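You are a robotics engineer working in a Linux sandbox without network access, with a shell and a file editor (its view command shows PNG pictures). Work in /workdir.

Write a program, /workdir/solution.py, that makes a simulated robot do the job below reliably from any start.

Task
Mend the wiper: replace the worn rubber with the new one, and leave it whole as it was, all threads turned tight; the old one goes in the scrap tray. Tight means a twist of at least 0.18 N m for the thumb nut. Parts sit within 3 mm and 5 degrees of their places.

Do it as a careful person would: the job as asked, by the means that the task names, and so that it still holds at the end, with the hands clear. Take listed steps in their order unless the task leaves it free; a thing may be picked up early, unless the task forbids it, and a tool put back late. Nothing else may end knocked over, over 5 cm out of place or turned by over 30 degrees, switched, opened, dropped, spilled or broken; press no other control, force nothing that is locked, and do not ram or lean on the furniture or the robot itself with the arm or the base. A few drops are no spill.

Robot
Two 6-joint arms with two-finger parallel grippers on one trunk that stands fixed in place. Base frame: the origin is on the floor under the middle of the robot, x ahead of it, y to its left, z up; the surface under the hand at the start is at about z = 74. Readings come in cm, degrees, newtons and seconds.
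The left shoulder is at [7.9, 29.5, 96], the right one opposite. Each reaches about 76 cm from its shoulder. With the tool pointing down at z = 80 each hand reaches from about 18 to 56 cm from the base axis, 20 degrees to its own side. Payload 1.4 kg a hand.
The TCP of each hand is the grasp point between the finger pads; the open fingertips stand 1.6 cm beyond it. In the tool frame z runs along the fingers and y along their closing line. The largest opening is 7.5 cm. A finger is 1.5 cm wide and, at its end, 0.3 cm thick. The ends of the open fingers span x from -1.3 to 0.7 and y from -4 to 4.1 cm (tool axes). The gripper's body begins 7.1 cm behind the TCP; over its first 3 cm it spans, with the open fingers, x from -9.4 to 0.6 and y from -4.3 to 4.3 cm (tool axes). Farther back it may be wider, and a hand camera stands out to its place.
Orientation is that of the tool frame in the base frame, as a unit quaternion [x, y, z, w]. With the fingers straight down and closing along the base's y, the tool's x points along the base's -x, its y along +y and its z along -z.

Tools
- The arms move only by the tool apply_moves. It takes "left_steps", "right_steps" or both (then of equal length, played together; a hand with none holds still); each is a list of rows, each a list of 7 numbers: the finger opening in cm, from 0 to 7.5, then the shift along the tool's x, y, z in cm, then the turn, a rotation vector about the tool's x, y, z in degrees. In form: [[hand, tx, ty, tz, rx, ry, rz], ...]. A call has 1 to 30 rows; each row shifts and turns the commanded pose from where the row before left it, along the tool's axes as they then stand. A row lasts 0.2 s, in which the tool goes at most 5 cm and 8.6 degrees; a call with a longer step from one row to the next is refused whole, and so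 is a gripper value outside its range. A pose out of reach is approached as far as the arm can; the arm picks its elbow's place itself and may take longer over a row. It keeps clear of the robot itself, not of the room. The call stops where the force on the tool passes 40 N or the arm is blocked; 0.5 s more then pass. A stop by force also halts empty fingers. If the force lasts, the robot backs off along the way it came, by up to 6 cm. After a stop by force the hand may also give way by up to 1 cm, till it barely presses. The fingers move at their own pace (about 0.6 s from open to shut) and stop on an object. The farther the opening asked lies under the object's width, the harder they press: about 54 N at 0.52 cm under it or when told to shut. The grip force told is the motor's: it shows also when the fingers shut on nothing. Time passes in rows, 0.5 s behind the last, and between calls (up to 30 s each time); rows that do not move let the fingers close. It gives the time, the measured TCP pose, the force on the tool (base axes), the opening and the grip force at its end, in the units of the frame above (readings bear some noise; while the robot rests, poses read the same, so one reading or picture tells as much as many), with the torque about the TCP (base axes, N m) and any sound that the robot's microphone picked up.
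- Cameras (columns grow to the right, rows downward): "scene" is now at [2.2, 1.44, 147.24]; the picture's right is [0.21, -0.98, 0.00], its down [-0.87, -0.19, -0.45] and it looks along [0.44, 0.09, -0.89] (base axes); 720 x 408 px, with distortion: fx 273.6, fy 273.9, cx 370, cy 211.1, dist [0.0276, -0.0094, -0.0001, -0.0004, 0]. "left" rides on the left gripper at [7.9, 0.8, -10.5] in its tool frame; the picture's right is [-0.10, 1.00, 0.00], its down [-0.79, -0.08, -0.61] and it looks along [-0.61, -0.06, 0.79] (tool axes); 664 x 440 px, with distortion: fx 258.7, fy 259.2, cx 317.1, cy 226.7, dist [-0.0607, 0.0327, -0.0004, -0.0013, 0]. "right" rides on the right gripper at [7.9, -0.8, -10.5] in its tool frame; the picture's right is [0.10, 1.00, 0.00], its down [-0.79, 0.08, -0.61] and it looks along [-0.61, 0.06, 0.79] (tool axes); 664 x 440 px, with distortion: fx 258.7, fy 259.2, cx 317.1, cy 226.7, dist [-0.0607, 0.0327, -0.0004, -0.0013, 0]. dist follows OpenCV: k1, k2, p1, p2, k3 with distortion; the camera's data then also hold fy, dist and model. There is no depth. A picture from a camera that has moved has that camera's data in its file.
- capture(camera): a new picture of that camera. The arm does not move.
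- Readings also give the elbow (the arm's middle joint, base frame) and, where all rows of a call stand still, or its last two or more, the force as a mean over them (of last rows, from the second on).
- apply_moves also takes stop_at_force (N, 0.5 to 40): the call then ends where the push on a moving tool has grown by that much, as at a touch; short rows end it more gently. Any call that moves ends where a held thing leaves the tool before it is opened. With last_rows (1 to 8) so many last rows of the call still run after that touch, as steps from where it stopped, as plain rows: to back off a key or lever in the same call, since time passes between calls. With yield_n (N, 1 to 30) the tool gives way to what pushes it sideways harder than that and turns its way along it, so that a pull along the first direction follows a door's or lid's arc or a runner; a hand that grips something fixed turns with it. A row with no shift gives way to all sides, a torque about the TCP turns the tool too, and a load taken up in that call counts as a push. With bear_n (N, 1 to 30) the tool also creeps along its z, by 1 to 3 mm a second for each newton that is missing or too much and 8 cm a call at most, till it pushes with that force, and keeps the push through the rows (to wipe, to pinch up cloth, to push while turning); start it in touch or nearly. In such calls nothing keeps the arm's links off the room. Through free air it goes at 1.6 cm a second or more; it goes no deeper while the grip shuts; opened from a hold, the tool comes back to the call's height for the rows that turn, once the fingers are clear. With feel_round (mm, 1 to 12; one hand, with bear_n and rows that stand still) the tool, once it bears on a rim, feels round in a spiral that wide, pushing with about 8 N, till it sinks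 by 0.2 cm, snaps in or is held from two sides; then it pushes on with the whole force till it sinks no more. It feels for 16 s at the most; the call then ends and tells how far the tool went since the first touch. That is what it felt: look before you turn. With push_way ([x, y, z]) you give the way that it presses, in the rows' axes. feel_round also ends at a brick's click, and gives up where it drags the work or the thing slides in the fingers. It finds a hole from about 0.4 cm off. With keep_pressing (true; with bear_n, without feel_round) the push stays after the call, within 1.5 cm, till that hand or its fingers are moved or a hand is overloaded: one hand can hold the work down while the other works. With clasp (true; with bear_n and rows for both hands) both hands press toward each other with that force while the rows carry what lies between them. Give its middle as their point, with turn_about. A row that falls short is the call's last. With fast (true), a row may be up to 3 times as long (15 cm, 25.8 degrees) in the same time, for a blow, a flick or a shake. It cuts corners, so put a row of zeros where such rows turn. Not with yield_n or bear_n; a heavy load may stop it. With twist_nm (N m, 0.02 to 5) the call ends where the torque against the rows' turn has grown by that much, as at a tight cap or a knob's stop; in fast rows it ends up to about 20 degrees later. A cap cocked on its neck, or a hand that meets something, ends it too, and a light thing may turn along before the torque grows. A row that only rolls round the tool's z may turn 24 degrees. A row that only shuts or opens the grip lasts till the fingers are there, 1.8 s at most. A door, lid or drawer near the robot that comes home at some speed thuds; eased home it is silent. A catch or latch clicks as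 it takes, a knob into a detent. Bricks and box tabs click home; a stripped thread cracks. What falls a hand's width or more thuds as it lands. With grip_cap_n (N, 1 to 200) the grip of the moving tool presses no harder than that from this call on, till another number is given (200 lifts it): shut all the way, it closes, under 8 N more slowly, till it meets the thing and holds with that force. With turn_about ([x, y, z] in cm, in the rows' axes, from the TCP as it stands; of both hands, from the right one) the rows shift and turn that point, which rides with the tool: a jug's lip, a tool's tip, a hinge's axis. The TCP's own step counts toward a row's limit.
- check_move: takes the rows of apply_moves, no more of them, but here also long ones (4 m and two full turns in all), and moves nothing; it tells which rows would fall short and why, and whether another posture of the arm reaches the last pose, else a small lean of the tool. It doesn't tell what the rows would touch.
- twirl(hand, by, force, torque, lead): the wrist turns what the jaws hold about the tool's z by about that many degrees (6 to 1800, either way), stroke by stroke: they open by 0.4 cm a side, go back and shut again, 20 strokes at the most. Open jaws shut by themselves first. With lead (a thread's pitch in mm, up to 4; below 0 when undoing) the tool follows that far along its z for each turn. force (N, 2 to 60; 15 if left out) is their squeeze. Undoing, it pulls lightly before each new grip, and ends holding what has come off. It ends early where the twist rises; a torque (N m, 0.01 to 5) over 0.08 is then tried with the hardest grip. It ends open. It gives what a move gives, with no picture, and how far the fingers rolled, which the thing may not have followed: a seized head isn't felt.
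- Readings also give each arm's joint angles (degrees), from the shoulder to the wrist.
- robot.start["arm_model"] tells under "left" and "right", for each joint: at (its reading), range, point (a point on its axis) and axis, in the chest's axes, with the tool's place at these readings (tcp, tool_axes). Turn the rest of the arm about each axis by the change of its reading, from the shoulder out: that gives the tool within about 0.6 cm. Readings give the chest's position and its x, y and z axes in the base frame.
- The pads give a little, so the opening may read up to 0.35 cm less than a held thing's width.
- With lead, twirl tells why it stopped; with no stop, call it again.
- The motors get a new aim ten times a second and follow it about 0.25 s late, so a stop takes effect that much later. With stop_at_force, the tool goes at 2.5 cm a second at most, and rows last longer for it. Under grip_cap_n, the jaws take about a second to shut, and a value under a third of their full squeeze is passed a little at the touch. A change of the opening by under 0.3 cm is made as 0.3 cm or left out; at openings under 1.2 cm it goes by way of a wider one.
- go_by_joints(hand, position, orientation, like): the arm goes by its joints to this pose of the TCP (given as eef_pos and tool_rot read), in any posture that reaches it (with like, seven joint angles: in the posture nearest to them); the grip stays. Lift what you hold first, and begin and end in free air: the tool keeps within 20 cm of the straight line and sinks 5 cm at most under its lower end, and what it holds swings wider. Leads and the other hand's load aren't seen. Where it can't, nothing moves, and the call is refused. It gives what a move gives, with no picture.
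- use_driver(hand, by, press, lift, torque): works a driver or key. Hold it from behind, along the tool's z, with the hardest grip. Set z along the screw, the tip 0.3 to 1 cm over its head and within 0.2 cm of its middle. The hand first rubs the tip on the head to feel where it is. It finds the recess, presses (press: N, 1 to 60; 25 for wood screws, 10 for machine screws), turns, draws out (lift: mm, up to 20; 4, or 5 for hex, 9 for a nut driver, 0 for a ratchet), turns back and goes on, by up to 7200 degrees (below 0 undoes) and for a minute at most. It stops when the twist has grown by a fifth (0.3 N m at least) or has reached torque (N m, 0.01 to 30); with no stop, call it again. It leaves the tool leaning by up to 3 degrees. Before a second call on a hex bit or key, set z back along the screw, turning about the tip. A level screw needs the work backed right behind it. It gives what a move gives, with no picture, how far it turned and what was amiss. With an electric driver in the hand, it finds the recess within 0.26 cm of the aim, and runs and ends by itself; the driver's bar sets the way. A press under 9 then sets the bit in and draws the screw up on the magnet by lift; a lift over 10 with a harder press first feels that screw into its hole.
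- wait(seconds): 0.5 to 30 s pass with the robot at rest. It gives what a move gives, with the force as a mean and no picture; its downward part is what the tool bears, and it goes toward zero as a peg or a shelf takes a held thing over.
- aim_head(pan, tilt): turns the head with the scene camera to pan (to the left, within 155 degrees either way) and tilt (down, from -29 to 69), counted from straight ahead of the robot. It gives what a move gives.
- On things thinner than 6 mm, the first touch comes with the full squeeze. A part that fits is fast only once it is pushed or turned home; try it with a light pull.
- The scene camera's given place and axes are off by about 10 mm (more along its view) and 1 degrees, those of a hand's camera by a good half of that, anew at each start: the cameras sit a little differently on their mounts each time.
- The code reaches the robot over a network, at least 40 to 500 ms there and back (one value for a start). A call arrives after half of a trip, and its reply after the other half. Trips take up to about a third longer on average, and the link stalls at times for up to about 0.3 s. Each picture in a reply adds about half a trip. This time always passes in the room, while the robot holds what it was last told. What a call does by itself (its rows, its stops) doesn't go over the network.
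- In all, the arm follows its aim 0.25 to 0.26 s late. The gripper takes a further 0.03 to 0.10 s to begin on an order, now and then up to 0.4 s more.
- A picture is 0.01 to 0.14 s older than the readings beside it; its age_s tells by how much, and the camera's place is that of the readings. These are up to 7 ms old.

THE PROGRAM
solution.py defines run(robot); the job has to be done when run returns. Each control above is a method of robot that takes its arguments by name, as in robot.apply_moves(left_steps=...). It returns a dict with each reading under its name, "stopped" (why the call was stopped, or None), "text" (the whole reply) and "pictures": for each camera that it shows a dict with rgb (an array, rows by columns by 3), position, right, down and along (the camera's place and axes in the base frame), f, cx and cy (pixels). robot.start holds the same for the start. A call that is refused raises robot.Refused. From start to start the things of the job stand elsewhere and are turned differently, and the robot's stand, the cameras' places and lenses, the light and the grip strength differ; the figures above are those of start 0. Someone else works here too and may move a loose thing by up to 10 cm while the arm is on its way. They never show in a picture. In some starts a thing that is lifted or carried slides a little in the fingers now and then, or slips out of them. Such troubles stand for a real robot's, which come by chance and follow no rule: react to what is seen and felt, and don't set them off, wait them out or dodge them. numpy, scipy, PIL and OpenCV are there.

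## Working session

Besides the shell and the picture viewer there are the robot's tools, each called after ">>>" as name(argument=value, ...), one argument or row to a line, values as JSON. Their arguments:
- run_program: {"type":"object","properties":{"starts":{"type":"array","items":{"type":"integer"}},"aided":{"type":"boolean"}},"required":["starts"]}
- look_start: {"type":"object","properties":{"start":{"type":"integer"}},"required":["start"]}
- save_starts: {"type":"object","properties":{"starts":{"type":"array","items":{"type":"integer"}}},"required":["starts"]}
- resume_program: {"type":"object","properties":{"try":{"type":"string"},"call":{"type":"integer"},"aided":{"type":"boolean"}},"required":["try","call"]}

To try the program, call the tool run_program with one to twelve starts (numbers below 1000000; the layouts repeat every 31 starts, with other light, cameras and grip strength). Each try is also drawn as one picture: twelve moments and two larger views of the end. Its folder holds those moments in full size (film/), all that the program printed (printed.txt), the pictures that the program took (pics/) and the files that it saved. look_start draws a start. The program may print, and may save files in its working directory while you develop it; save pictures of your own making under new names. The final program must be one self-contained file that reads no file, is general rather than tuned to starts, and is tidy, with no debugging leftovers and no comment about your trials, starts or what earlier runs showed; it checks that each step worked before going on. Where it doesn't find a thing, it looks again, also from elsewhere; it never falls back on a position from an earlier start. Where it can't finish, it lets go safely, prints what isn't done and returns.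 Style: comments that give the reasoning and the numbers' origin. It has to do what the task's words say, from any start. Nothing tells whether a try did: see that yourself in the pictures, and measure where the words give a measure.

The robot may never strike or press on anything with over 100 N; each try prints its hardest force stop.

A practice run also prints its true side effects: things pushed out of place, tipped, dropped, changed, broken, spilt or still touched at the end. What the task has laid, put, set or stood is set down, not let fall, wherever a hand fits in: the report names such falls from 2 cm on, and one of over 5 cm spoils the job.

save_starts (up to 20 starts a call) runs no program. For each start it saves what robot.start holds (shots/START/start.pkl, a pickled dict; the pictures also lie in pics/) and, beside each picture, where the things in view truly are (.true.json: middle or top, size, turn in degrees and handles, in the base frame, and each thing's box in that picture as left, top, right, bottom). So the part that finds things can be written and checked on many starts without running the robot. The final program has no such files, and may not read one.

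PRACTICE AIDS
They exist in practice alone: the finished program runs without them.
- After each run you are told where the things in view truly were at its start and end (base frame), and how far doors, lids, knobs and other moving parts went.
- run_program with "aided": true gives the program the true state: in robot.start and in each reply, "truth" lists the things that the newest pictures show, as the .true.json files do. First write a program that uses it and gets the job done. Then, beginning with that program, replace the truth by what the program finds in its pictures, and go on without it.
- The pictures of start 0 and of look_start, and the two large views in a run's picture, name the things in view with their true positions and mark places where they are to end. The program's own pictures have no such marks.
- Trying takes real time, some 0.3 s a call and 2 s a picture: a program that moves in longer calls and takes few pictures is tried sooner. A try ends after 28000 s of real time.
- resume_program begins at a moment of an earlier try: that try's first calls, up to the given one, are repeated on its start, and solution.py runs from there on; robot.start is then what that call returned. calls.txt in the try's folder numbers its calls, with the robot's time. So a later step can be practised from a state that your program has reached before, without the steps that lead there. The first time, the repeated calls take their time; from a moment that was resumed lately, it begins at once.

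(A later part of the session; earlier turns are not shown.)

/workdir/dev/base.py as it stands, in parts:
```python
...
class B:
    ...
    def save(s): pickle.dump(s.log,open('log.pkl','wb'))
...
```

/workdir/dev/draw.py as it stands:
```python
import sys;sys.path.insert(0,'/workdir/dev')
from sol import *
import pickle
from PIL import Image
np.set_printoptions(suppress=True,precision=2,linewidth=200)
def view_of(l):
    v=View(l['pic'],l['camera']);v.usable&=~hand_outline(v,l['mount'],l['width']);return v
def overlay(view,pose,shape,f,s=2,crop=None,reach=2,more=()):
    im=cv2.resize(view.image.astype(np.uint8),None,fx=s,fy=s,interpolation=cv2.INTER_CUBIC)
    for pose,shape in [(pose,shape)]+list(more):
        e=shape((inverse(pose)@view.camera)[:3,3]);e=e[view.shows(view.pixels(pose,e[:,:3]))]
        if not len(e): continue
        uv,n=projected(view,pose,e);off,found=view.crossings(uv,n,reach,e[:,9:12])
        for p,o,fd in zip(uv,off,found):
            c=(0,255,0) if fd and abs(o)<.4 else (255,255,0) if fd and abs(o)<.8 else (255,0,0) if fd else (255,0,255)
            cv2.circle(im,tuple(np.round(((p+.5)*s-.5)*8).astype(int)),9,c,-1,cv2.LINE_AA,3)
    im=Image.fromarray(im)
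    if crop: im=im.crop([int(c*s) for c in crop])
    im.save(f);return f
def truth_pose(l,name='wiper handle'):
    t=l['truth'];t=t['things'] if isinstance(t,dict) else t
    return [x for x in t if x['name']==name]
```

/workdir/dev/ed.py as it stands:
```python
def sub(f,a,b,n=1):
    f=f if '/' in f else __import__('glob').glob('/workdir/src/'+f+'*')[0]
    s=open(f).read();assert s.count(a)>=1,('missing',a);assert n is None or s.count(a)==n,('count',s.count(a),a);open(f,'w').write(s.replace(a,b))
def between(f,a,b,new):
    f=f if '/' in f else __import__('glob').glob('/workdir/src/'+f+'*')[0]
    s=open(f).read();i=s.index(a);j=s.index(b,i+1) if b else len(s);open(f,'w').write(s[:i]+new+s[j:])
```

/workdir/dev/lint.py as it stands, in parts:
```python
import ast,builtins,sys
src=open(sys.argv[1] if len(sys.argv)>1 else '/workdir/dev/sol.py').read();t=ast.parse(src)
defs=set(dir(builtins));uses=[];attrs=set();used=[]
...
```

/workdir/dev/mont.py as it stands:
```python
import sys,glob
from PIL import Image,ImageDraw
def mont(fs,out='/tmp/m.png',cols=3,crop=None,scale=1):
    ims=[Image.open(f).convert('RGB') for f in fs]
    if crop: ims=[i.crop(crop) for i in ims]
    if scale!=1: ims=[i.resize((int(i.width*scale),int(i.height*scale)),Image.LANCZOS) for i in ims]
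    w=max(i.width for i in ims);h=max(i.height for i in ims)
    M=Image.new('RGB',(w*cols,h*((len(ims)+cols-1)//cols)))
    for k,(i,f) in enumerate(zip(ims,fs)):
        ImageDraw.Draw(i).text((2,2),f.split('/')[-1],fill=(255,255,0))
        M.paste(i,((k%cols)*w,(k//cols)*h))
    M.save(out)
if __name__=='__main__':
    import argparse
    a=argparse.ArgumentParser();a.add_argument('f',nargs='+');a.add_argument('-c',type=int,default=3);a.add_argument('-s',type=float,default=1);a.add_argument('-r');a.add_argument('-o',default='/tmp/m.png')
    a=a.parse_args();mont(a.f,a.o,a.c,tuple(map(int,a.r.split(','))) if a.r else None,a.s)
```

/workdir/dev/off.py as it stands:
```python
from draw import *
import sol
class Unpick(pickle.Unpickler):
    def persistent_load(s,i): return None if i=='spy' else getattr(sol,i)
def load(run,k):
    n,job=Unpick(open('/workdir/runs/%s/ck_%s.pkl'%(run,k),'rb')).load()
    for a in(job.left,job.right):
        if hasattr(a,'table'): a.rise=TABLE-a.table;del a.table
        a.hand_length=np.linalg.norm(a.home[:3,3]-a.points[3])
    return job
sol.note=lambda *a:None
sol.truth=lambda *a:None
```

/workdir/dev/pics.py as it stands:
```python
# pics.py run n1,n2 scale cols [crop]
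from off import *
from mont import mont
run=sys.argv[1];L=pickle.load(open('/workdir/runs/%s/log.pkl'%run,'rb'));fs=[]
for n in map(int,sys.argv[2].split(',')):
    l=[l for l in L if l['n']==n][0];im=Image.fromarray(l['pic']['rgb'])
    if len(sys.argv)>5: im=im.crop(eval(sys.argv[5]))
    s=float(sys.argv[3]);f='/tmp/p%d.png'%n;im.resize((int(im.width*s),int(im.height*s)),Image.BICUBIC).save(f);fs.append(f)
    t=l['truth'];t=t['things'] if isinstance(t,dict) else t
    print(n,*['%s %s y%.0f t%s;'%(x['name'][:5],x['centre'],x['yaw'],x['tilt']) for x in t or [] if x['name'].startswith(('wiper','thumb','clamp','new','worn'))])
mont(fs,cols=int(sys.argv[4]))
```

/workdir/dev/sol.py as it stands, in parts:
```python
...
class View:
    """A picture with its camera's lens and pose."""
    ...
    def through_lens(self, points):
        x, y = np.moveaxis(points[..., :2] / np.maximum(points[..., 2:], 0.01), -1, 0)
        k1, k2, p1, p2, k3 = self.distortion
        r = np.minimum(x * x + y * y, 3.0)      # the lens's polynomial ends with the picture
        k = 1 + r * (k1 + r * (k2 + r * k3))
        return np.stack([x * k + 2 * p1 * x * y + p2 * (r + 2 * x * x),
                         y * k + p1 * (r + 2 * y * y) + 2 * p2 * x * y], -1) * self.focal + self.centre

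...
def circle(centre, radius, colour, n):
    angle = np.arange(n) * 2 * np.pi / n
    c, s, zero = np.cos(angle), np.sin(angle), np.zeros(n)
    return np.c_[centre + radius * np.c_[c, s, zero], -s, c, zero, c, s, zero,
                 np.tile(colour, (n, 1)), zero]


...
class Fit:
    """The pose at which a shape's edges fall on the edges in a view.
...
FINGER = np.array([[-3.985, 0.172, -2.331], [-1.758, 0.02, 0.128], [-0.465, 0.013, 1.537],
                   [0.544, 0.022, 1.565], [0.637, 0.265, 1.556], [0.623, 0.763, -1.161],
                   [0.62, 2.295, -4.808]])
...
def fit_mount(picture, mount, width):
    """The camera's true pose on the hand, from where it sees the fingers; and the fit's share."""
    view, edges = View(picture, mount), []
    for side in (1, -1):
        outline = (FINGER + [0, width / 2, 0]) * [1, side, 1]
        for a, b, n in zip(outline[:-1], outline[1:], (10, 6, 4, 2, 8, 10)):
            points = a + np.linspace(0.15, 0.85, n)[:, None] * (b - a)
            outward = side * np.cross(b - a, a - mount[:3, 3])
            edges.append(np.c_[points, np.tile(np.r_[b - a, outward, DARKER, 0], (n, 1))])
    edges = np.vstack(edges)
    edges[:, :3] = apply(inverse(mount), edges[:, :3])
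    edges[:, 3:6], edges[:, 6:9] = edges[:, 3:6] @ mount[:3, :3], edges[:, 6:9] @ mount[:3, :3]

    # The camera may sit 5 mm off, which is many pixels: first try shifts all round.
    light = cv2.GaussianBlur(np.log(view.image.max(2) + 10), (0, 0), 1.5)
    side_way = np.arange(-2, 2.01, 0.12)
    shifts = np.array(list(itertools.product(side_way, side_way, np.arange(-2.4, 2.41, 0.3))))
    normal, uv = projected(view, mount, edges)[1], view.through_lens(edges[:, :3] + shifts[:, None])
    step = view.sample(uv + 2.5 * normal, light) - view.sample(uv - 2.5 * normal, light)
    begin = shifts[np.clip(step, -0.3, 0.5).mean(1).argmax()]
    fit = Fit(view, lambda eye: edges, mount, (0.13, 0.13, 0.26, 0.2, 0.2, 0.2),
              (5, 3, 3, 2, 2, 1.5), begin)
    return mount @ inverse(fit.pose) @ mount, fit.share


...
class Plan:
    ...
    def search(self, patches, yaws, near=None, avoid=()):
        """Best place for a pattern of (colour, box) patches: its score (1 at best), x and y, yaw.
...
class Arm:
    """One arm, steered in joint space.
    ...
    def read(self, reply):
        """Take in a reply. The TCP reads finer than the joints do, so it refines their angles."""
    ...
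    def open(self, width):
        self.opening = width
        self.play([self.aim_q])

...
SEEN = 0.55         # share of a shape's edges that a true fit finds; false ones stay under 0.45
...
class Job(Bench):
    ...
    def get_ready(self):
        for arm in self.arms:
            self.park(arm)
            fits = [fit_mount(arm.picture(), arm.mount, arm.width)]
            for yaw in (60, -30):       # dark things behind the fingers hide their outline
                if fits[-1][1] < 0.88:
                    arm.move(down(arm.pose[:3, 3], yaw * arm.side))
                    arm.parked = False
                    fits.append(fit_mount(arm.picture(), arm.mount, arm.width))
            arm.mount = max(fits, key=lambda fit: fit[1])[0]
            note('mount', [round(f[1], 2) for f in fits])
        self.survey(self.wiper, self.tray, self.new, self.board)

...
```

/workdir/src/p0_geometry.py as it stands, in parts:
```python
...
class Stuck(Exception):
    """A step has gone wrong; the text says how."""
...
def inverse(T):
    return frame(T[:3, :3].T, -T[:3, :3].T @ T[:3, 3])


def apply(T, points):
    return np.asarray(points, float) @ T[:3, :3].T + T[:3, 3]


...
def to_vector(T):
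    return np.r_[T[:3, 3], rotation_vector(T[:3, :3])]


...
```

```bash
cd /workdir && sed -n '/== 7/,/== 8/p' runs/052_start8/notes.txt | cut -c1-170; sed -n '/== 4/,$p' runs/052_start2/notes.txt | cut -c1-170 | tail -4;  grep -E "mount|cal" runs/052_start*/notes.txt | cut -c11-170
```

```text
294|501 == 7 fit the new rubber
297|508 sight wiper [ 1.69  0.37 -0.07 -0.08 -0.14  0.33] 0.79 81
299|512 sight new rubber [ 1.87  0.03 -0.01  0.17  0.37  1.53] 0.94 101
299|512 stage [   0.28   -0.95    2.28   -0.   -170.     -0.  ]
301|516 sight new rubber [-0.13  0.01  0.16 -0.43 -0.13 -0.36] 0.85 78
303|518 sight new rubber [ 0.01  0.05  0.05  0.1  -0.01 -0.08] 0.85 73
307|525 sight new rubber [-0.    0.09 -0.03 -0.01 -0.16  0.17] 0.91 61
307|525 touch [ 0.15  0.15 -0.03  0.51 -0.78 -0.02]
308|527 took new rubber 4.2 [-0.14 -0.13  0.05 -0.4   0.77  0.01]
310|528 load new rubber [-0.   -0.11 -0.01  0.17 -0.09 -0.02] 0.93 53
314|536 load new rubber [-0.   -0.   -0.01 -0.04  0.09 -0.04] 0.89 51
315|537 put new rubber [ 0.01  0.06 -0.17  0.08  0.18  0.36]
320|543 sight new rubber [-0.07 -0.27 -0.11 -0.26  0.41  0.15] 0.76 85
322|546 sight new rubber [ 0.06 -0.02 -0.04  0.1  -0.36 -0.24] 1.00 87
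324|549 sight new rubber [0.02 0.04 0.02 0.04 0.11 0.2 ] 0.99 86
328|554 sight new rubber [-0.03 -0.05 -0.04  0.17 -0.26 -0.3 ] 0.87 61
328|554 touch [-0.08 -0.04 -0.05 -0.15 -0.47  0.05]
329|556 took new rubber 4.2 [ 0.01  0.02  0.04  0.16  0.65 -0.08]
331|557 load new rubber [ 0.01  0.03 -0.04  0.06 -0.26  0.06] 0.95 59
336|565 load new rubber [ 0.02  0.02 -0.59  0.67  0.37  0.05] 0.90 71
336|565 sight wiper [-0.02 -0.84  0.01 -0.    0.02 -0.61] 0.60 26
341|571 load new rubber [-0.01 -0.   -0.04  0.02  0.17  0.03] 0.90 71
341|571 sight wiper [ 0.12  0.65  0.02 -0.02  0.   -0.32] 0.74 43
345|583 peck [0.7 0. ] 0.13 3 [-0.12  0.03  0.13  0.11  0.26 -0.13]
   > 347 apply_moves stopped in row 3 (right hand): the held thing left the tool; the commanded pose is now the measured one
347|586 TROUBLE Stuck('the right hand is stopped or has lost the new rubber') play:808 < ease:837 < follow:863 < travel:1034 < carry:1248 < look_past:1627 < seek_studs:16
347|586 DROPPED new rubber 0.0 [29.12 -1.19 78.01]
353|592 sight new rubber [ 1.82  1.27  0.57  0.24 -8.99  0.19] 0.99 83
   T; wiper [36.4, 1.1, 75.8] y-91 t0; new r [30.3, 0.0, 74.8] y-90 t9
355|594 sight new rubber [-0.06  0.11 -0.01 -0.24  0.6  -0.25] 1.00 84
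355|594 stage [  -2.     -0.95    2.4  -180.      0.      0.  ]
357|596 sight new rubber [-0.14  0.18  0.05  0.08 -0.06  0.28] 0.96 80
359|599 sight new rubber [-0.03  0.03  0.04  0.18  0.06  0.05] 0.99 82
361|603 took new rubber 4.2 [ 0.06  0.05  0.25  0.43  0.17 -0.24]
363|604 load new rubber [ 0.05  0.12  0.04  0.34  0.08 -0.43] 0.96 72
367|612 load new rubber [ 0.    0.    0.01  0.25 -0.01  0.03] 1.00 75
368|614 put new rubber [-0.34  0.   -0.11 -0.04  0.74 -0.03]
373|620 sight new rubber [ 0.    0.03 -0.17 -0.08  0.41  0.24] 0.79 88
375|623 sight new rubber [ 0.03  0.16  0.    0.03 -0.27 -0.14] 1.00 88
377|625 sight new rubber [ 0.03 -0.02  0.04 -0.08  0.09  0.19] 0.94 82
381|630 sight new rubber [-0.05 -0.05 -0.01  0.16 -0.32 -0.24] 0.87 61
381|630 touch [ 0.02 -0.07 -0.02  0.05 -0.72  0.02]
382|632 took new rubber 4.2 [-0.02  0.05  0.03 -0.06  0.75 -0.03]
384|634 load new rubber [ 0.01 -0.   -0.02  0.14 -0.42  0.06] 0.97 59
388|638 load new rubber [-0.01  0.    0.02  0.01  0.08 -0.01] 0.97 59
389|640 put new rubber [-0.35 -0.05 -0.09 -0.13  0.95 -0.02]
394|646 sight new rubber [-0.02  0.03 -0.16 -0.07  0.37  0.26] 0.76 85
   T; wiper [36.4, 1.1, 75.8] y-91 t0; new r [32.5, -32.3, 74.4] y-90 t0
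396|650 sight wiper [-0.01  0.18 -0.09 -0.13 -0.24  0.65] 0.84 80
398|653 sight new rubber [ 0.12  0.02  0.04 -0.12  0.02 -0.05] 0.76 85
400|656 sight new rubber [-0.02  0.09 -0.03  0.01 -0.28 -0.08] 1.00 88
402|658 sight new rubber [-0.02  0.03  0.05  0.    0.    0.08] 0.93 81
406|663 sight new rubber [-0.05 -0.09 -0.03  0.17 -0.25 -0.22] 0.91 63
406|663 touch [-0.05 -0.12 -0.04  0.09 -0.41 -0.23]
407|665 took new rubber 4.2 [-0.03  0.11  0.05 -0.11  0.6   0.21]
409|667 load new rubber [ 0.   -0.01 -0.01 -0.04 -0.18  0.03] 0.94 58
414|674 load new rubber [ 0.    0.   -0.03  0.21 -0.01  0.02] 0.98 61
414|674 sight wiper [-0.07 -0.13  0.01 -0.   -0.01 -0.35] 0.75 41
418|685 peck [0.7 0. ] 0.06 3 [-0.08 -0.06  0.06  0.37 -0.19  0.16]
423|689 load new rubber [0.   0.   0.01 0.08 0.13 0.01] 0.98 60
423|689 sight wiper [ 0.05 -0.04 -0.    0.   -0.02 -0.22] 0.74 43
435|710 peck [0. 0.] 0.55 11 [-0.2   0.05  0.55  0.99 -0.05  0.19]
447|726 peck [-0.05  0.04] 0.52 11 [-0.15  0.05  0.52  0.99 -0.03  0.13]
449|729 peck [ 0.01 -0.09] 0.52 1 [-0.21  0.13  0.52  0.94 -0.11  0.2 ]
461|744 peck [0.07 0.09] -0.56 11 [ 0.06 -0.14 -0.56  0.32 -1.02  0.02]
462|747 seated [-0.09  0.11  0.46 -0.26 -0.09  0.03]
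466|751 sight wiper [-0.   -0.04  0.07  0.69  0.16  0.01] 0.85 86
   T; wiper [36.4, 1.0, 75.8] y-90 t0; new r [32.4, 1.2, 75.0] y-90 t0
466|751 == 8 fit the clamp bar
357|490 sight wiper [-0.14  0.16  0.25 -0.08  0.03  0.26] 0.91 111
360|493 TROUBLE Stuck('the left hand has missed its nut') grip_nut:1496 < remove_nut:1514 < take_off_nut:1571 < <lambda>:1360
360|493 GAVE UP
364|500 == end 4
tart0/notes.txt:3|3 mount [np.float64(0.95)]
tart0/notes.txt:6|7 mount [np.float64(1.0)]
tart0/notes.txt:19|26 cal [-0.   -1.    2.62  1.18  1.35 -0.86  0.03 -1.32  1.66 -0.45] [0.06 0.07 0.02 0.18 0.2  0.03]
tart0/notes.txt:61|84 cal [-0.    0.74  0.01 -0.88 -0.1   0.91  0.39  0.14  0.2  -0.96] [0.04 0.06 0.08 0.25 0.37 0.13]
tart0/notes.txt:161|281 cal [-0.    0.2   0.84  2.1   1.29 -1.54  0.15  0.2  -0.07 -0.56] [0.04 0.07 0.1  0.32 0.44 0.14]
tart1/notes.txt:3|3 mount [np.float64(0.98)]
tart1/notes.txt:6|6 mount [np.float64(1.0)]
tart1/notes.txt:19|26 cal [ 0.    0.11  0.35  1.93 -0.54 -1.58 -0.04 -1.4   0.73 -1.77] [0.02 0.04 0.09 0.14 0.17 0.1 ]
tart1/notes.txt:63|89 cal [-0.    0.56  0.35  1.85  0.79 -1.05  0.25 -0.69 -1.67  0.97] [0.06 0.1  0.05 0.22 0.43 0.12]
tart1/notes.txt:171|294 cal [ 0.    0.17  0.7   1.28 -0.5  -1.79  0.13  0.14  0.1  -0.08] [0.03 0.05 0.11 0.28 0.34 0.18]
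tart11/notes.txt:5|6 mount [np.float64(0.86), np.float64(0.9)]
tart11/notes.txt:12|17 mount [np.float64(0.22), np.float64(0.21), np.float64(0.21)]
tart11/notes.txt:27|45 cal [ 0.   -1.3   3.04  1.92 -1.66 -2.52 -0.06 -3.05  1.3  -2.63] [0.13 0.16 0.1  0.43 0.18 0.15]
tart11/notes.txt:72|122 cal [-0.    1.05  0.37 -1.94 -0.45  2.14  0.24  0.07  0.6  -2.08] [0.11 0.1  0.08 0.51 0.44 0.09]
tart11/notes.txt:177|360 cal [ 0.    0.2   1.39  1.5  -1.01 -1.66  0.19  0.81 -0.36  1.12] [0.08 0.13 0.07 0.49 0.54 0.14]
tart12/notes.txt:3|4 mount [np.float64(0.98)]
tart12/notes.txt:6|7 mount [np.float64(1.0)]
tart12/notes.txt:19|24 cal [-0.    0.12  0.01 -1.51 -1.04  1.9   0.03  0.49  1.17 -1.78] [0.02 0.03 0.03 0.14 0.19 0.08]
tart12/notes.txt:74|113 cal [-0.    0.48  0.79 -2.62 -1.37  2.12  0.5  -0.05  0.12 -0.43] [0.05 0.07 0.06 0.23 0.23 0.1 ]
tart12/notes.txt:174|301 cal [ 0.    0.41  0.15  1.04 -0.34  3.11  0.15 -0.75  0.24  3.36] [0.05 0.1  0.09 0.38 0.25 0.13]
tart2/notes.txt:7|7 mount [np.float64(0.3), np.float64(0.32), np.float64(0.31)]
tart2/notes.txt:14|15 mount [np.float64(0.68), np.float64(0.8), np.float64(0.64)]
tart2/notes.txt:29|36 cal [-0.    0.72  1.5  -0.29  2.08 -2.57 -0.14  0.39  2.04 -1.8 ] [0.16 0.22 0.05 0.81 0.29 0.1 ]
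tart2/notes.txt:75|104 cal [ 0.    0.23  0.51 -0.07 -0.64 -1.23  0.39 -0.31 -0.21  1.  ] [0.08 0.06 0.09 0.26 0.36 0.15]
tart2/notes.txt:172|285 cal [ 0.    2.79 -0.9  -1.62  3.48 -0.26  0.02  1.36 -0.99  2.73] [0.15 0.2  0.11 0.34 0.45 0.12]
tart2/notes.txt:208|325 cal [-0.    2.61 -0.84 -1.59  3.49 -0.35  0.01 -0.24 -0.05 -0.49] [0.15 0.22 0.13 0.56 0.37 0.16]
tart2/notes.txt:244|364 cal [-0.    2.46 -0.69 -1.71  3.61 -0.15 -0.02 -0.19  0.02 -0.01] [0.13 0.21 0.13 0.59 0.34 0.14]
tart2/notes.txt:280|404 cal [-0.    2.48 -0.63 -1.86  3.64 -0.44  0.03 -0.3  -0.02 -0.62] [0.16 0.22 0.14 0.55 0.34 0.14]
tart2/notes.txt:316|444 cal [-0.    2.39 -0.54 -1.76  3.6  -0.27 -0.02 -0.32  0.03 -0.24] [0.14 0.2  0.14 0.61 0.36 0.14]
tart2/notes.txt:352|484 cal [ 0.    2.58 -0.87 -1.68  3.64 -0.4  -0.02 -0.2  -0.13 -0.42] [0.15 0.21 0.14 0.58 0.4  0.12]
tart3/notes.txt:7|9 mount [np.float64(0.82), np.float64(0.85), np.float64(0.78)]
tart3/notes.txt:10|12 mount [np.float64(0.89)]
tart3/notes.txt:24|32 cal [-0.   -0.24  1.41  1.35  0.65  1.9   0.01 -1.48 -1.   -2.12] [0.01 0.01 0.05 0.23 0.32 0.1 ]
tart3/notes.txt:65|87 cal [-0.    0.51  0.92  1.32  0.25  1.17  0.29 -0.05  0.25  0.93] [0.05 0.07 0.08 0.26 0.39 0.13]
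tart3/notes.txt:163|285 cal [-0.    0.89 -0.23  3.26  0.17 -1.75  0.07 -1.06  1.98 -1.59] [0.04 0.08 0.07 0.3  0.22 0.19]
tart4/notes.txt:3|4 mount [np.float64(1.0)]
tart4/notes.txt:6|8 mount [np.float64(1.0)]
tart4/notes.txt:19|29 cal [ 0.    0.2   0.55  1.51 -0.73  2.06 -0.01 -1.35 -0.46 -1.94] [0.06 0.06 0.05 0.2  0.13 0.07]
tart4/notes.txt:59|85 cal [-0.    0.75  0.63  1.1  -0.5   1.75  0.39  0.15 -0.12  0.18] [0.05 0.09 0.06 0.35 0.16 0.1 ]
tart4/notes.txt:159|296 cal [ 0.    0.03  1.54  0.18  0.14  2.91  0.24 -0.81  0.84  2.72] [0.03 0.08 0.08 0.32 0.24 0.15]
tart5/notes.txt:7|8 mount [np.float64(0.52), np.float64(0.5), np.float64(0.5)]
tart5/notes.txt:10|11 mount [np.float64(0.98)]
tart5/notes.txt:24|31 cal [ 0.    0.54  0.36  3.81 -0.17  0.08 -0.14 -2.04 -1.82 -0.23] [0.04 0.03 0.08 0.2  0.18 0.06]
tart5/notes.txt:70|97 cal [ 0.    0.84  0.6   2.68 -0.4  -0.35  0.25  0.2   0.22  0.21] [0.05 0.06 0.08 0.35 0.18 0.1 ]
tart5/notes.txt:211|337 cal [-0.    0.03  1.79 -1.25  0.2  -3.34  0.27 -0.05  0.8  -3.24] [0.06 0.11 0.1  0.93 0.59 0.16]
tart6/notes.txt:7|8 mount [np.float64(0.85), np.float64(0.84), np.float64(0.82)]
tart6/notes.txt:10|11 mount [np.float64(1.0)]
tart6/notes.txt:24|29 cal [-0.    0.93 -1.3   1.98  1.71 -1.2  -0.03  0.11 -1.24  1.1 ] [0.04 0.02 0.01 0.16 0.2  0.06]
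tart6/notes.txt:66|79 cal [ 0.    0.12  0.88  0.99  1.91 -0.76  0.25 -0.21 -0.58 -0.65] [0.07 0.1  0.06 0.26 0.34 0.11]
tart6/notes.txt:180|280 cal [-0.    0.53 -0.13 -0.94 -0.71 -3.46  0.31  0.23 -0.33 -3.37] [0.07 0.05 0.1  0.39 0.3  0.08]
tart7/notes.txt:3|4 mount [np.float64(0.95)]
tart7/notes.txt:6|8 mount [np.float64(0.99)]
tart7/notes.txt:19|26 cal [-0.    0.02  0.4  -0.27  0.73 -3.95  0.11  0.61  0.67 -3.87] [0.01 0.06 0.09 0.46 0.16 0.09]
tart7/notes.txt:63|90 cal [ 0.    0.83  0.04  3.46 -0.57 -0.31  0.19 -1.89 -1.84  0.28] [0.05 0.08 0.05 0.19 0.18 0.13]
tart7/notes.txt:167|290 cal [-0.    0.15  0.77 -1.15  0.76 -3.43  0.45  0.14  0.01  0.75] [0.05 0.07 0.11 0.36 0.49 0.12]
tart8/notes.txt:7|7 mount [np.float64(0.49), np.float64(0.57), np.float64(0.49)]
tart8/notes.txt:10|11 mount [np.float64(0.9)]
tart8/notes.txt:24|31 cal [-0.    1.11  0.08  5.4   1.46 -1.18 -0.01 -2.59  2.93 -1.32] [0.08 0.02 0.12 0.68 0.27 0.16]
tart8/notes.txt:66|87 cal [-0.    0.47  0.84 -0.39 -0.74  4.41  0.39 -0.92  0.07 -4.69] [0.05 0.06 0.08 0.24 0.31 0.09]
tart8/notes.txt:168|279 cal [ 0.    0.72  1.01  4.6   1.45 -0.04  0.06 -0.14  0.11  1.26] [0.03 0.11 0.06 0.48 0.3  0.14]
tart9/notes.txt:7|9 mount [np.float64(0.79), np.float64(0.78), np.float64(0.8)]
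tart9/notes.txt:14|16 mount [np.float64(0.84), np.float64(0.85), np.float64(0.78)]
tart9/notes.txt:29|38 cal [ 0.    0.09  0.02  0.29 -0.17  2.04 -0.06 -0.26  0.13 -2.19] [0.03 0.02 0.02 0.21 0.13 0.08]
tart9/notes.txt:70|90 cal [-0.    0.24  1.08 -0.31  0.18  2.87  0.38 -0.14 -0.45 -0.86] [0.04 0.07 0.07 0.24 0.37 0.15]
tart9/notes.txt:167|283 cal [ 0.    0.19  0.31 -1.03  0.41  1.28  0.3   0.29 -0.11  1.42] [0.06 0.07 0.09 0.33 0.56 0.27]
```

```bash
cd /workdir && ls runs/052_start2/pics | head -12; ls runs/052_start11/pics | head -8; cat dev/t_mount.py; cat runs/052_start2/pics/$(ls runs/052_start2/pics | grep json | head -4 | tail -1)
```

```text
000_left.json
000_left.png
000_right.json
000_right.png
000_scene.json
000_scene.png
003_left.json
003_left.png
005_left.json
005_left.png
008_left.json
008_left.png
000_left.json
000_left.png
000_right.json
000_right.png
000_scene.json
000_scene.png
003_left.json
003_left.png
from sol import *
import sol,pickle,mountfit,vis0,time
np.set_printoptions(suppress=True,precision=2,linewidth=200)
class Rb: pass
for n in range(0,8):
    r=Rb();r.start=pickle.load(open(f'/workdir/shots/{n}/start.pkl','rb'))
    for h in('left','right'):
        A=Arm(r,h);p=r.start['pictures'][h];t=time.time();m,sh=fit_mount(p,A.mount,A.width);t=time.time()-t
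        T,H,s2=mountfit.fit_mount(vis0.View(p),h,A.width)
        print(n,h,to_vector(inverse(A.mount)@m),'%.2f %.2f'%(sh,s2),to_vector(T@m),'%.1fs'%t)
{"position": [18.32, 32.36, 103.61], "right": [-0.1732, 0.9848, 0.0136], "down": [0.793, 0.1312, 0.5949], "along": [0.5841, 0.1138, -0.8037], "f": 258.7, "cx": 317.1, "cy": 226.7, "fy": 259.2, "dist": [-0.0607, 0.0327, -0.0004, -0.0013, 0], "model": "radial", "age_s": 0.087}
```

```bash
cd /workdir && ls runs/052_start2/pics | grep png | head -12 | xargs; ls runs/052_start11/pics | grep png | head -12 | xargs;  ls runs/052_start5/pics | grep png | head -6 | xargs; ls runs/052_start8/pics | grep png | head -6 | xargs; cat > dev/t_mount2.py <<'E'
from off import *
from mont import mont
import json,glob
class Rb: pass
def pic(f):
    d=json.load(open(f[:-3]+'json'));d['rgb']=np.array(Image.open(f).convert('RGB'));return d
def outline(view,mount,width,f,crop=(130,170,530,400)):
    s=2;im=cv2.resize(np.clip((view.image/255)**.6*255,0,255).astype(np.uint8),None,fx=s,fy=s,interpolation=cv2.INTER_CUBIC)
    for side in(1,-1):
        uv=view.through_lens(apply(inverse(mount),(FINGER+[0,width/2,0])*[1,side,1]))
        for a,b in zip(uv,uv[1:]):
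            for t in np.linspace(0,1,8): cv2.circle(im,tuple(np.round(((a+t*(b-a)+.5)*s-.5)*8).astype(int)),9,(255,0,0),-1,cv2.LINE_AA,3)
    Image.fromarray(im).crop([c*s for c in crop]).save(f);return f
if __name__=='__main__':
  fs=[]
  for n,h in((2,'left'),(11,'right'),(5,'left'),(8,'left')):
    r=Rb();r.start=pickle.load(open(f'/workdir/shots/{n}/start.pkl','rb'));A=Arm(r,h)
    p=pic(sorted(glob.glob(f'/workdir/runs/052_start{n}/pics/*{h}.png'))[1]);m,sh=fit_mount(p,A.mount,7.5)
    print(n,h,sh,to_vector(inverse(A.mount)@m),A.width);fs.append(outline(View(p),m,7.5,'/tmp/q%d.png'%n))
  mont(fs,cols=2)
E
cd dev; python3 t_mount2.py
```

```text
000_left.png 000_right.png 000_scene.png 003_left.png 005_left.png 008_left.png 011_right.png 014_right.png 016_right.png 021_scene.png 024_left.png 027_left.png
000_left.png 000_right.png 000_scene.png 003_left.png 006_left.png 010_right.png 012_right.png 015_right.png 020_scene.png 023_left.png 026_left.png 030_left.png
000_left.png 000_right.png 000_scene.png 003_left.png 006_left.png 008_left.png
000_left.png 000_right.png 000_scene.png 003_left.png 005_left.png 008_left.png
2 left 0.3 [ 0.48 -0.03 -0.2   0.02  0.29 -0.07] 7.5
11 right 0.225 [ 0.12 -0.21  0.32  0.09  0.03 -0.09] 7.5
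5 left 0.4875 [-0.39 -0.46 -0.47  0.22 -0.27 -0.01] 7.49
8 left 0.4875 [-0.37 -0.13  0.37  0.09 -0.22  0.02] 7.5
```

View /tmp/m.png

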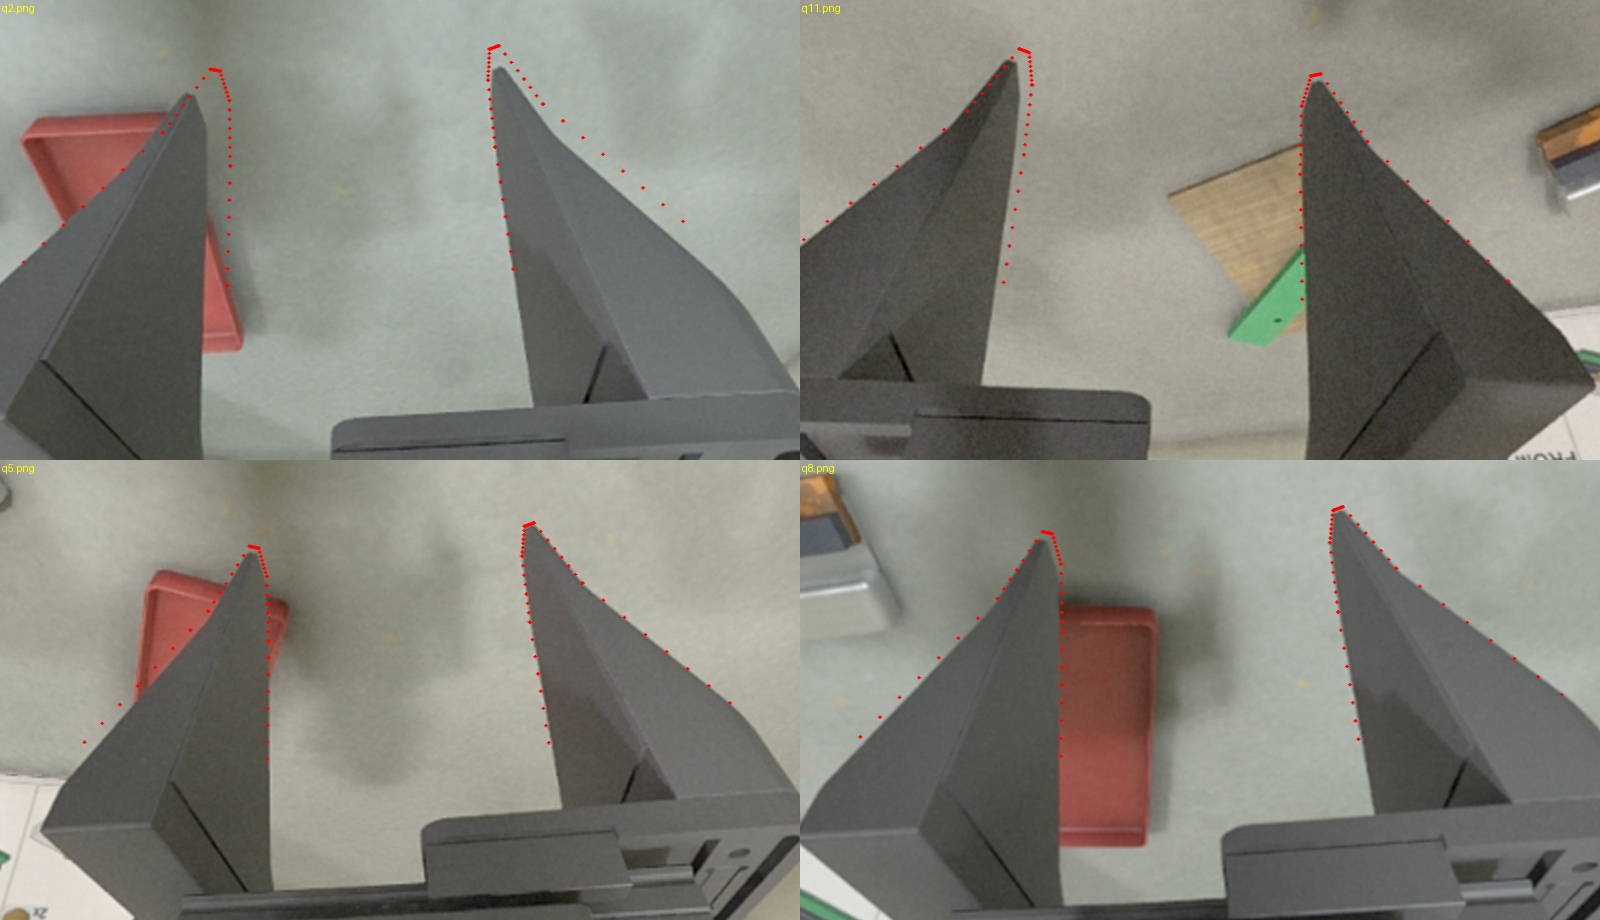

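```bash
cd /workdir/dev && cat > t_mount3.py <<'E'
from t_mount2 import *
import re,types
src=open('/workdir/dev/sol.py').read()
k=float(sys.argv[1]);m=types.ModuleType('m');exec(src.replace('(0.13, 0.13, 0.26, 0.2, 0.2, 0.2)','%f*np.array([.5,.5,1,.7,.7,.7])'%k),m.__dict__)
sh=[];sc=[];mean=[]
for n in (0,1,2,3,4,5,6,7,8,9,11,12):
  for h in('left','right'):
    r=Rb();r.start=pickle.load(open(f'/workdir/shots/{n}/start.pkl','rb'));A=Arm(r,h)
    L=[l for l in pickle.load(open(f'/workdir/runs/052_start{n}/log.pkl','rb')) if l['arm']==h]
    ps=[(pic(f),7.5) for f in sorted(glob.glob(f'/workdir/runs/052_start{n}/pics/*{h}.png'))[:2]]+[(l['pic'],l['width']) for l in L[:1]]
    F=[m.fit_mount(p,A.mount,w) for p,w in ps];V=np.array([to_vector(inverse(A.mount)@f[0]) for f in F]);s=[f[1] for f in F]
    tip=np.array([apply(f[0]@inverse(F[1][0]),[[0,0,1.6],[4,0,8]]).ravel() for f in F])
    sh.append(s);sc.append(np.r_[V.std(0),tip.std(0)]);mean.append(V.mean(0))
    if min(s)<.85: print(n,h,np.array(s),V[1])
print(k,'share',np.mean(sh),np.min(np.max(sh,1)),'scatter',np.sqrt(np.mean(np.square(sc),0)),'\n mean',np.mean(mean,0),'sd',np.std(mean,0))
E
python3 t_mount3.py 1 > /tmp/k1 & python3 t_mount3.py 3.5 > /tmp/k2; wait; cat /tmp/k1 /tmp/k2
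```

```text
2 left [0.84 0.95 0.97] [ 0.7  -0.59  1.16  0.58  0.36  0.1 ]
3 left [0.81 1.   0.9 ] [ 0.47 -0.63 -0.42  0.54  0.41  0.45]
4 left [0.81 1.   0.97] [-0.08  0.06  1.42 -0.05 -0.03 -0.03]
5 left [0.84 0.91 0.86] [-0.48 -0.68 -0.39 -0.16  0.08  0.88]
7 left [0.78 0.97 1.  ] [ 0.34  0.14 -0.59 -0.13  0.13 -0.17]
12 left [0.84 0.99 0.96] [ 0.06  0.02 -0.81 -0.19 -0.01  0.01]
1.0 share 0.9500000000000001 0.9125 scatter [0.01 0.01 0.01 0.03 0.02 0.02 0.   0.   0.01 0.01 0.   0.01] 
 mean [ 0.01 -0.06  0.02  0.05  0.11  0.22] sd [0.35 0.34 0.69 0.27 0.19 0.35]
3 left [0.81 1.   0.89] [ 0.48 -0.61 -0.42  0.64  0.4   0.47]
4 left [0.81 1.   0.97] [-0.08  0.06  1.43 -0.07 -0.01 -0.04]
7 left [0.78 0.97 1.  ] [ 0.33  0.13 -0.59 -0.14  0.13 -0.18]
12 left [0.84 0.99 0.96] [ 0.07  0.01 -0.81 -0.28 -0.05  0.03]
3.5 share 0.9508680555555556 0.9125 scatter [0.02 0.01 0.01 0.04 0.07 0.04 0.   0.   0.01 0.01 0.   0.01] 
 mean [ 0.01 -0.06  0.03  0.07  0.14  0.23] sd [0.36 0.34 0.69 0.37 0.27 0.4 ]
```

```bash
cd /workdir && python3 - <<'E'
import sys;sys.path.insert(0,'/workdir/dev')
from ed import *
sub('p1','''    fit = Fit(view, lambda eye: edges, mount, (0.13, 0.13, 0.26, 0.2, 0.2, 0.2),
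              (5, 3, 3, 2, 2, 1.5), begin)''','''    fit = Fit(view, lambda eye: edges, mount, (1, 1, 2, 1.4, 1.4, 1.4), (5, 3, 3, 2, 2, 1.5), begin)''')
sub('p5','''            arm.mount = max(fits, key=lambda fit: fit[1])[0]
''','''            mount, share = max(fits, key=lambda fit: fit[1])
            if share < SEEN:
                raise Stuck(f"the {arm.name} hand's camera does not make out its fingers")
            arm.mount = mount
''')
sub('p5',"[round(f[1], 2) for f in fits]","np.array([f[1] for f in fits])")
E
grep -H "sight " runs/05[12]_*/notes.txt | python3 -c "
import sys,re,numpy as np
for l in sys.stdin:
    v=np.array(re.search(r'\[(.*)\]',l).group(1).split(),float)
    if np.linalg.norm(v[:2])>3.3 or abs(v[5])>9: print(l.strip()[5:])
"; grep -h -A1 "peck" runs/052_start[0134]/notes.txt | grep -E "peck|seated" | cut -c1-100 | head -70
```

```text
051_start18/notes.txt:15|25 sight wiper [-4.05 -1.68 -0.23 -2.28  1.91  2.54] 0.91 192
051_start18/notes.txt:346|701 sight new rubber [  0.16  -2.42  -0.01  -2.64   1.88 179.53] 0.48 66
051_start3/notes.txt:291|542 sight wiper [ 0.17 -3.42 -0.01  0.3   0.09 -0.16] 0.73 119
052_start0/notes.txt:291|526 sight new rubber [ 0.33 -2.38  0.23  0.03  0.16 18.28] 1.00 106
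052_start11/notes.txt:18|31 sight wiper [-0.21 -3.46  0.43 -0.85 -3.29  3.17] 0.94 101
052_start5/notes.txt:289|501 sight wiper [  -2.6    11.33   -0.25    0.33   -1.6  -159.69] 0.97 86
052_start5/notes.txt:305|526 sight wiper [  -2.72   11.07    0.08   -0.26    0.2  -159.56] 0.71 40
052_start6/notes.txt:135|230 sight thumb nut [ 0.76 -4.31 -0.55  1.27 -9.31  0.  ] 0.91 29
052_start6/notes.txt:296|484 sight wiper [  -2.46   11.43    0.04   -1.      0.02 -167.52] 0.82 54
052_start6/notes.txt:310|504 sight wiper [  -2.63   11.51    0.27   -0.16   -0.22 -167.12] 0.84 46
337|597 peck [0.7 0. ] 0.06 3 [ 0.   -0.03  0.06  0.24 -0.16 -0.01]
349|614 peck [0. 0.] -0.02 6 [ 0.02 -0.   -0.02  0.31 -0.38 -0.03]
360|629 peck [-0.05  0.04] -0.12 10 [ 0.1  -0.01 -0.12  0.13 -0.14 -0.05]
365|637 peck [ 0.01 -0.09] -0.06 4 [ 0.01 -0.02 -0.06 -0.33  0.09 -0.08]
371|646 peck [0.07 0.09] -0.60 5 [ 0.13 -0.1  -0.6   0.16 -0.76 -0.22]
372|649 seated [ 0.07  0.07  0.06 -0.35 -0.04  0.02]
404|698 peck [0.7 0. ] 0.07 6 [ 0.05  0.04  0.07  0.49  0.15 -0.01]
419|719 peck [0. 0.] -0.48 9 [-0.13 -0.09 -0.48 -0.4   0.82 -0.07]
420|721 seated [-0.01  0.04 -0.04  0.06  0.19  0.09]
448|762 peck [0.7 0. ] -0.05 2 [ 0.16  0.   -0.05  0.73 -0.01  1.32]
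465|783 peck [0. 0.] -0.38 11 [-0.    0.12 -0.38  1.49  0.39  2.74]
556|954 peck [0.7 0. ] -0.08 2 [ 0.11  0.13 -0.08  0.76 -0.11  1.44]
569|970 peck [0. 0.] -0.35 7 [ 0.01  0.11 -0.35  1.13  0.57  2.87]
343|605 peck [0.7 0. ] -0.04 3 [-0.05 -0.09 -0.04 -0.13 -0.39  0.06]
354|624 peck [0. 0.] 0.00 5 [-0.   -0.02  0.    0.08 -0.4   0.03]
364|638 peck [-0.05  0.04] -0.05 9 [-0.06  0.03 -0.05  0.14 -0.09 -0.06]
376|655 peck [ 0.01 -0.09] -0.00 11 [-0.01  0.07 -0.   -0.09 -0.33 -0.18]
383|665 peck [0.07 0.09] -0.05 6 [ 0.02  0.02 -0.05  0.24 -0.64  0.04]
400|692 peck [-0.13 -0.02] -0.02 10 [ 0.02  0.   -0.02  0.5  -0.56 -0.11]
412|708 peck [ 0.12 -0.08] -0.09 11 [ 0.   -0.01 -0.09  0.32 -1.15 -0.09]
420|720 peck [-0.04  0.15] -0.42 7 [ 0.15 -0.2  -0.42 -0.12 -0.83 -0.1 ]
421|723 seated [-0.07  0.03  0.16 -0.13  0.19  0.2 ]
451|770 peck [0.7 0. ] 0.03 4 [ 0.09  0.01  0.03  0.15  0.24 -0.1 ]
463|787 peck [0. 0.] -0.49 6 [-0.07 -0.03 -0.49  0.29  0.47  0.02]
464|789 seated [ 0.05 -0.16 -0.04 -0.12 -0.1  -0.18]
494|834 peck [0.7 0. ] -0.18 4 [ 0.12  0.09 -0.18  1.54 -0.24  3.3 ]
511|856 peck [0. 0.] -0.49 11 [ 0.03  0.13 -0.49  1.45  0.1   3.92]
610|1041 peck [0.7 0. ] -0.07 2 [ 0.09  0.1  -0.07  0.86 -0.13  1.04]
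626|1061 peck [0. 0.] -0.46 10 [ 0.07  0.16 -0.46  1.47 -0.16  3.42]
329|588 peck [0.7 0. ] -0.01 2 [-0.07 -0.1  -0.01  0.09 -0.3   0.16]
338|602 peck [0. 0.] -0.03 3 [-0.05 -0.03 -0.03  0.18 -0.41  0.12]
347|615 peck [-0.05  0.04] -0.42 8 [ 0.12 -0.15 -0.42 -0.05 -0.87  0.14]
348|618 seated [-0.04  0.    0.14 -0.52  0.16 -0.04]
378|667 peck [0.7 0. ] -0.01 4 [ 0.06 -0.03 -0.01  0.46  0.44 -0.12]
388|682 peck [0. 0.] -0.68 4 [-0.18 -0.1  -0.68  0.23  1.41 -0.16]
389|684 seated [ 0.03 -0.02 -0.04  0.07 -0.14 -0.27]
419|728 peck [0.7 0. ] -0.03 4 [ 0.1  -0.01 -0.03  0.96 -0.01  1.21]
436|750 peck [0. 0.] -0.00 11 [-0.   -0.01 -0.    1.07  0.3   3.77]
441|758 peck [-0.05  0.04] -0.42 4 [ 0.12  0.11 -0.42  1.39 -0.3   4.52]
531|931 peck [0.7 0. ] -0.11 2 [ 0.02 -0.01 -0.11  0.41  0.16  1.2 ]
548|953 peck [0. 0.] -0.38 11 [-0.01  0.11 -0.38  1.69  0.44  3.08]
314|602 peck [0.7 0. ] 0.04 4 [-0.05  0.01  0.04 -0.13  0.01 -0.09]
325|623 peck [0. 0.] -0.00 5 [-0.02 -0.01 -0.    0.01 -0.53  0.11]
333|635 peck [-0.05  0.04] -0.75 7 [ 0.31 -0.13 -0.75 -0.24 -1.42  0.11]
334|638 seated [ 0.01  0.02  0.15 -0.31 -0.08  0.12]
363|688 peck [0.7 0. ] 0.10 2 [ 0.16 -0.01  0.1   0.    0.09 -0.13]
380|713 peck [0. 0.] -0.05 11 [-0.   -0.04 -0.05  0.21  0.02  0.04]
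392|732 peck [-0.05  0.04] -0.77 11 [-0.01 -0.1  -0.77 -0.22  0.14 -0.02]
393|734 seated [ 0.07 -0.22  0.01 -0.19 -0.1  -0.03]
422|780 peck [0.7 0. ] -0.02 3 [ 0.08  0.   -0.02  0.98 -0.13  3.  ]
439|803 peck [0. 0.] -0.28 11 [ 0.11  0.1  -0.28  1.97  0.08  4.  ]
451|822 peck [-0.05  0.04] -0.01 11 [ 0.04  0.01 -0.01  1.64  0.3   4.3 ]
463|840 peck [ 0.01 -0.09] -0.45 11 [-0.03  0.12 -0.45  1.8  -0.24  1.86]
556|1030 peck [0.7 0. ] -0.04 3 [ 0.02  0.02 -0.04  1.3   0.41  2.12]
569|1048 peck [0. 0.] -0.46 7 [-0.02  0.17 -0.46  1.04  0.48  0.62]
```

```bash
cd /workdir && grep -B6 -A2 "^135|" runs/052_start6/notes.txt | cut -c1-150; cd dev; python3 pics.py 052_start6 $(python3 -c "
import pickle
L=pickle.load(open('/workdir/runs/052_start6/log.pkl','rb'));print(','.join(str(l['n']) for l in L if 120<l['n']<=137))") 0.8 3
```

```text
122|210 sight wiper [-0.05  0.03  0.07 -0.01  0.04 -0.12] 0.91 71
127|220 load thumb nut [ 0.13  0.05 -0.03 -0.19  0.13  0.  ] 0.86 19
127|220 sight wiper [ 0.11 -0.13 -0.01  0.16 -0.11  0.46] 0.97 109
   > 129 apply_moves stopped in row 9 (right hand): the held thing left the tool; the commanded pose is now the measured one
129|224 TROUBLE Stuck('the right hand is stopped or has lost the thumb nut') play:808 < ease:837 < follow:863 < travel:1034 < carry:1248 < put:1263 < 
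129|224 DROPPED thumb nut 0.0 [ 28.98 -13.67  78.69]
135|230 sight thumb nut [ 0.76 -4.31 -0.55  1.27 -9.31  0.  ] 0.91 29
   T; wiper [34.7, 0.0, 75.8] y-90 t0; thumb [31.7, 6.0, 77.2] y-90 t0; thumb [30.4, -17.4, 74.7] y-173 t0
137|231 sight thumb nut [ 0.16  0.31 -0.08  3.21 -3.26  0.44] 0.91 29
122 wiper [34.7, 0.0, 75.8] y-90 t0; new r [47.4, -31.6, 75.0] y-6 t0; clamp [31.7, 0.0, 76.0] y-90 t0; thumb [31.7, 6.0, 77.2] y-90 t0; thumb [31.6, -6.0, 77.8] y-1 t0; worn  [30.7, 0.0, 75.0] y-90 t0;
127 wiper [34.7, 0.0, 75.8] y-90 t0; new r [47.4, -31.6, 75.0] y-6 t0; clamp [31.7, 0.0, 76.0] y-90 t0; thumb [31.7, 6.0, 77.2] y-90 t0; thumb [31.5, -6.1, 79.3] y-138 t1; worn  [30.7, 0.0, 75.0] y-90 t0;
135 wiper [34.7, 0.0, 75.8] y-90 t0; new r [47.4, -31.6, 75.0] y-6 t0; clamp [31.7, 0.0, 76.0] y-90 t0; thumb [31.7, 6.0, 77.2] y-90 t0; thumb [30.4, -17.4, 74.7] y-173 t0; worn  [30.7, 0.0, 75.0] y-90 t0;
137 wiper [34.7, 0.0, 75.8] y-90 t0; new r [47.4, -31.6, 75.0] y-6 t0; clamp [31.7, 0.0, 76.0] y-90 t0; thumb [31.7, 6.0, 77.2] y-90 t0; thumb [30.4, -17.4, 74.7] y-173 t0; worn  [30.7, 0.0, 75.0] y-90 t0;
```

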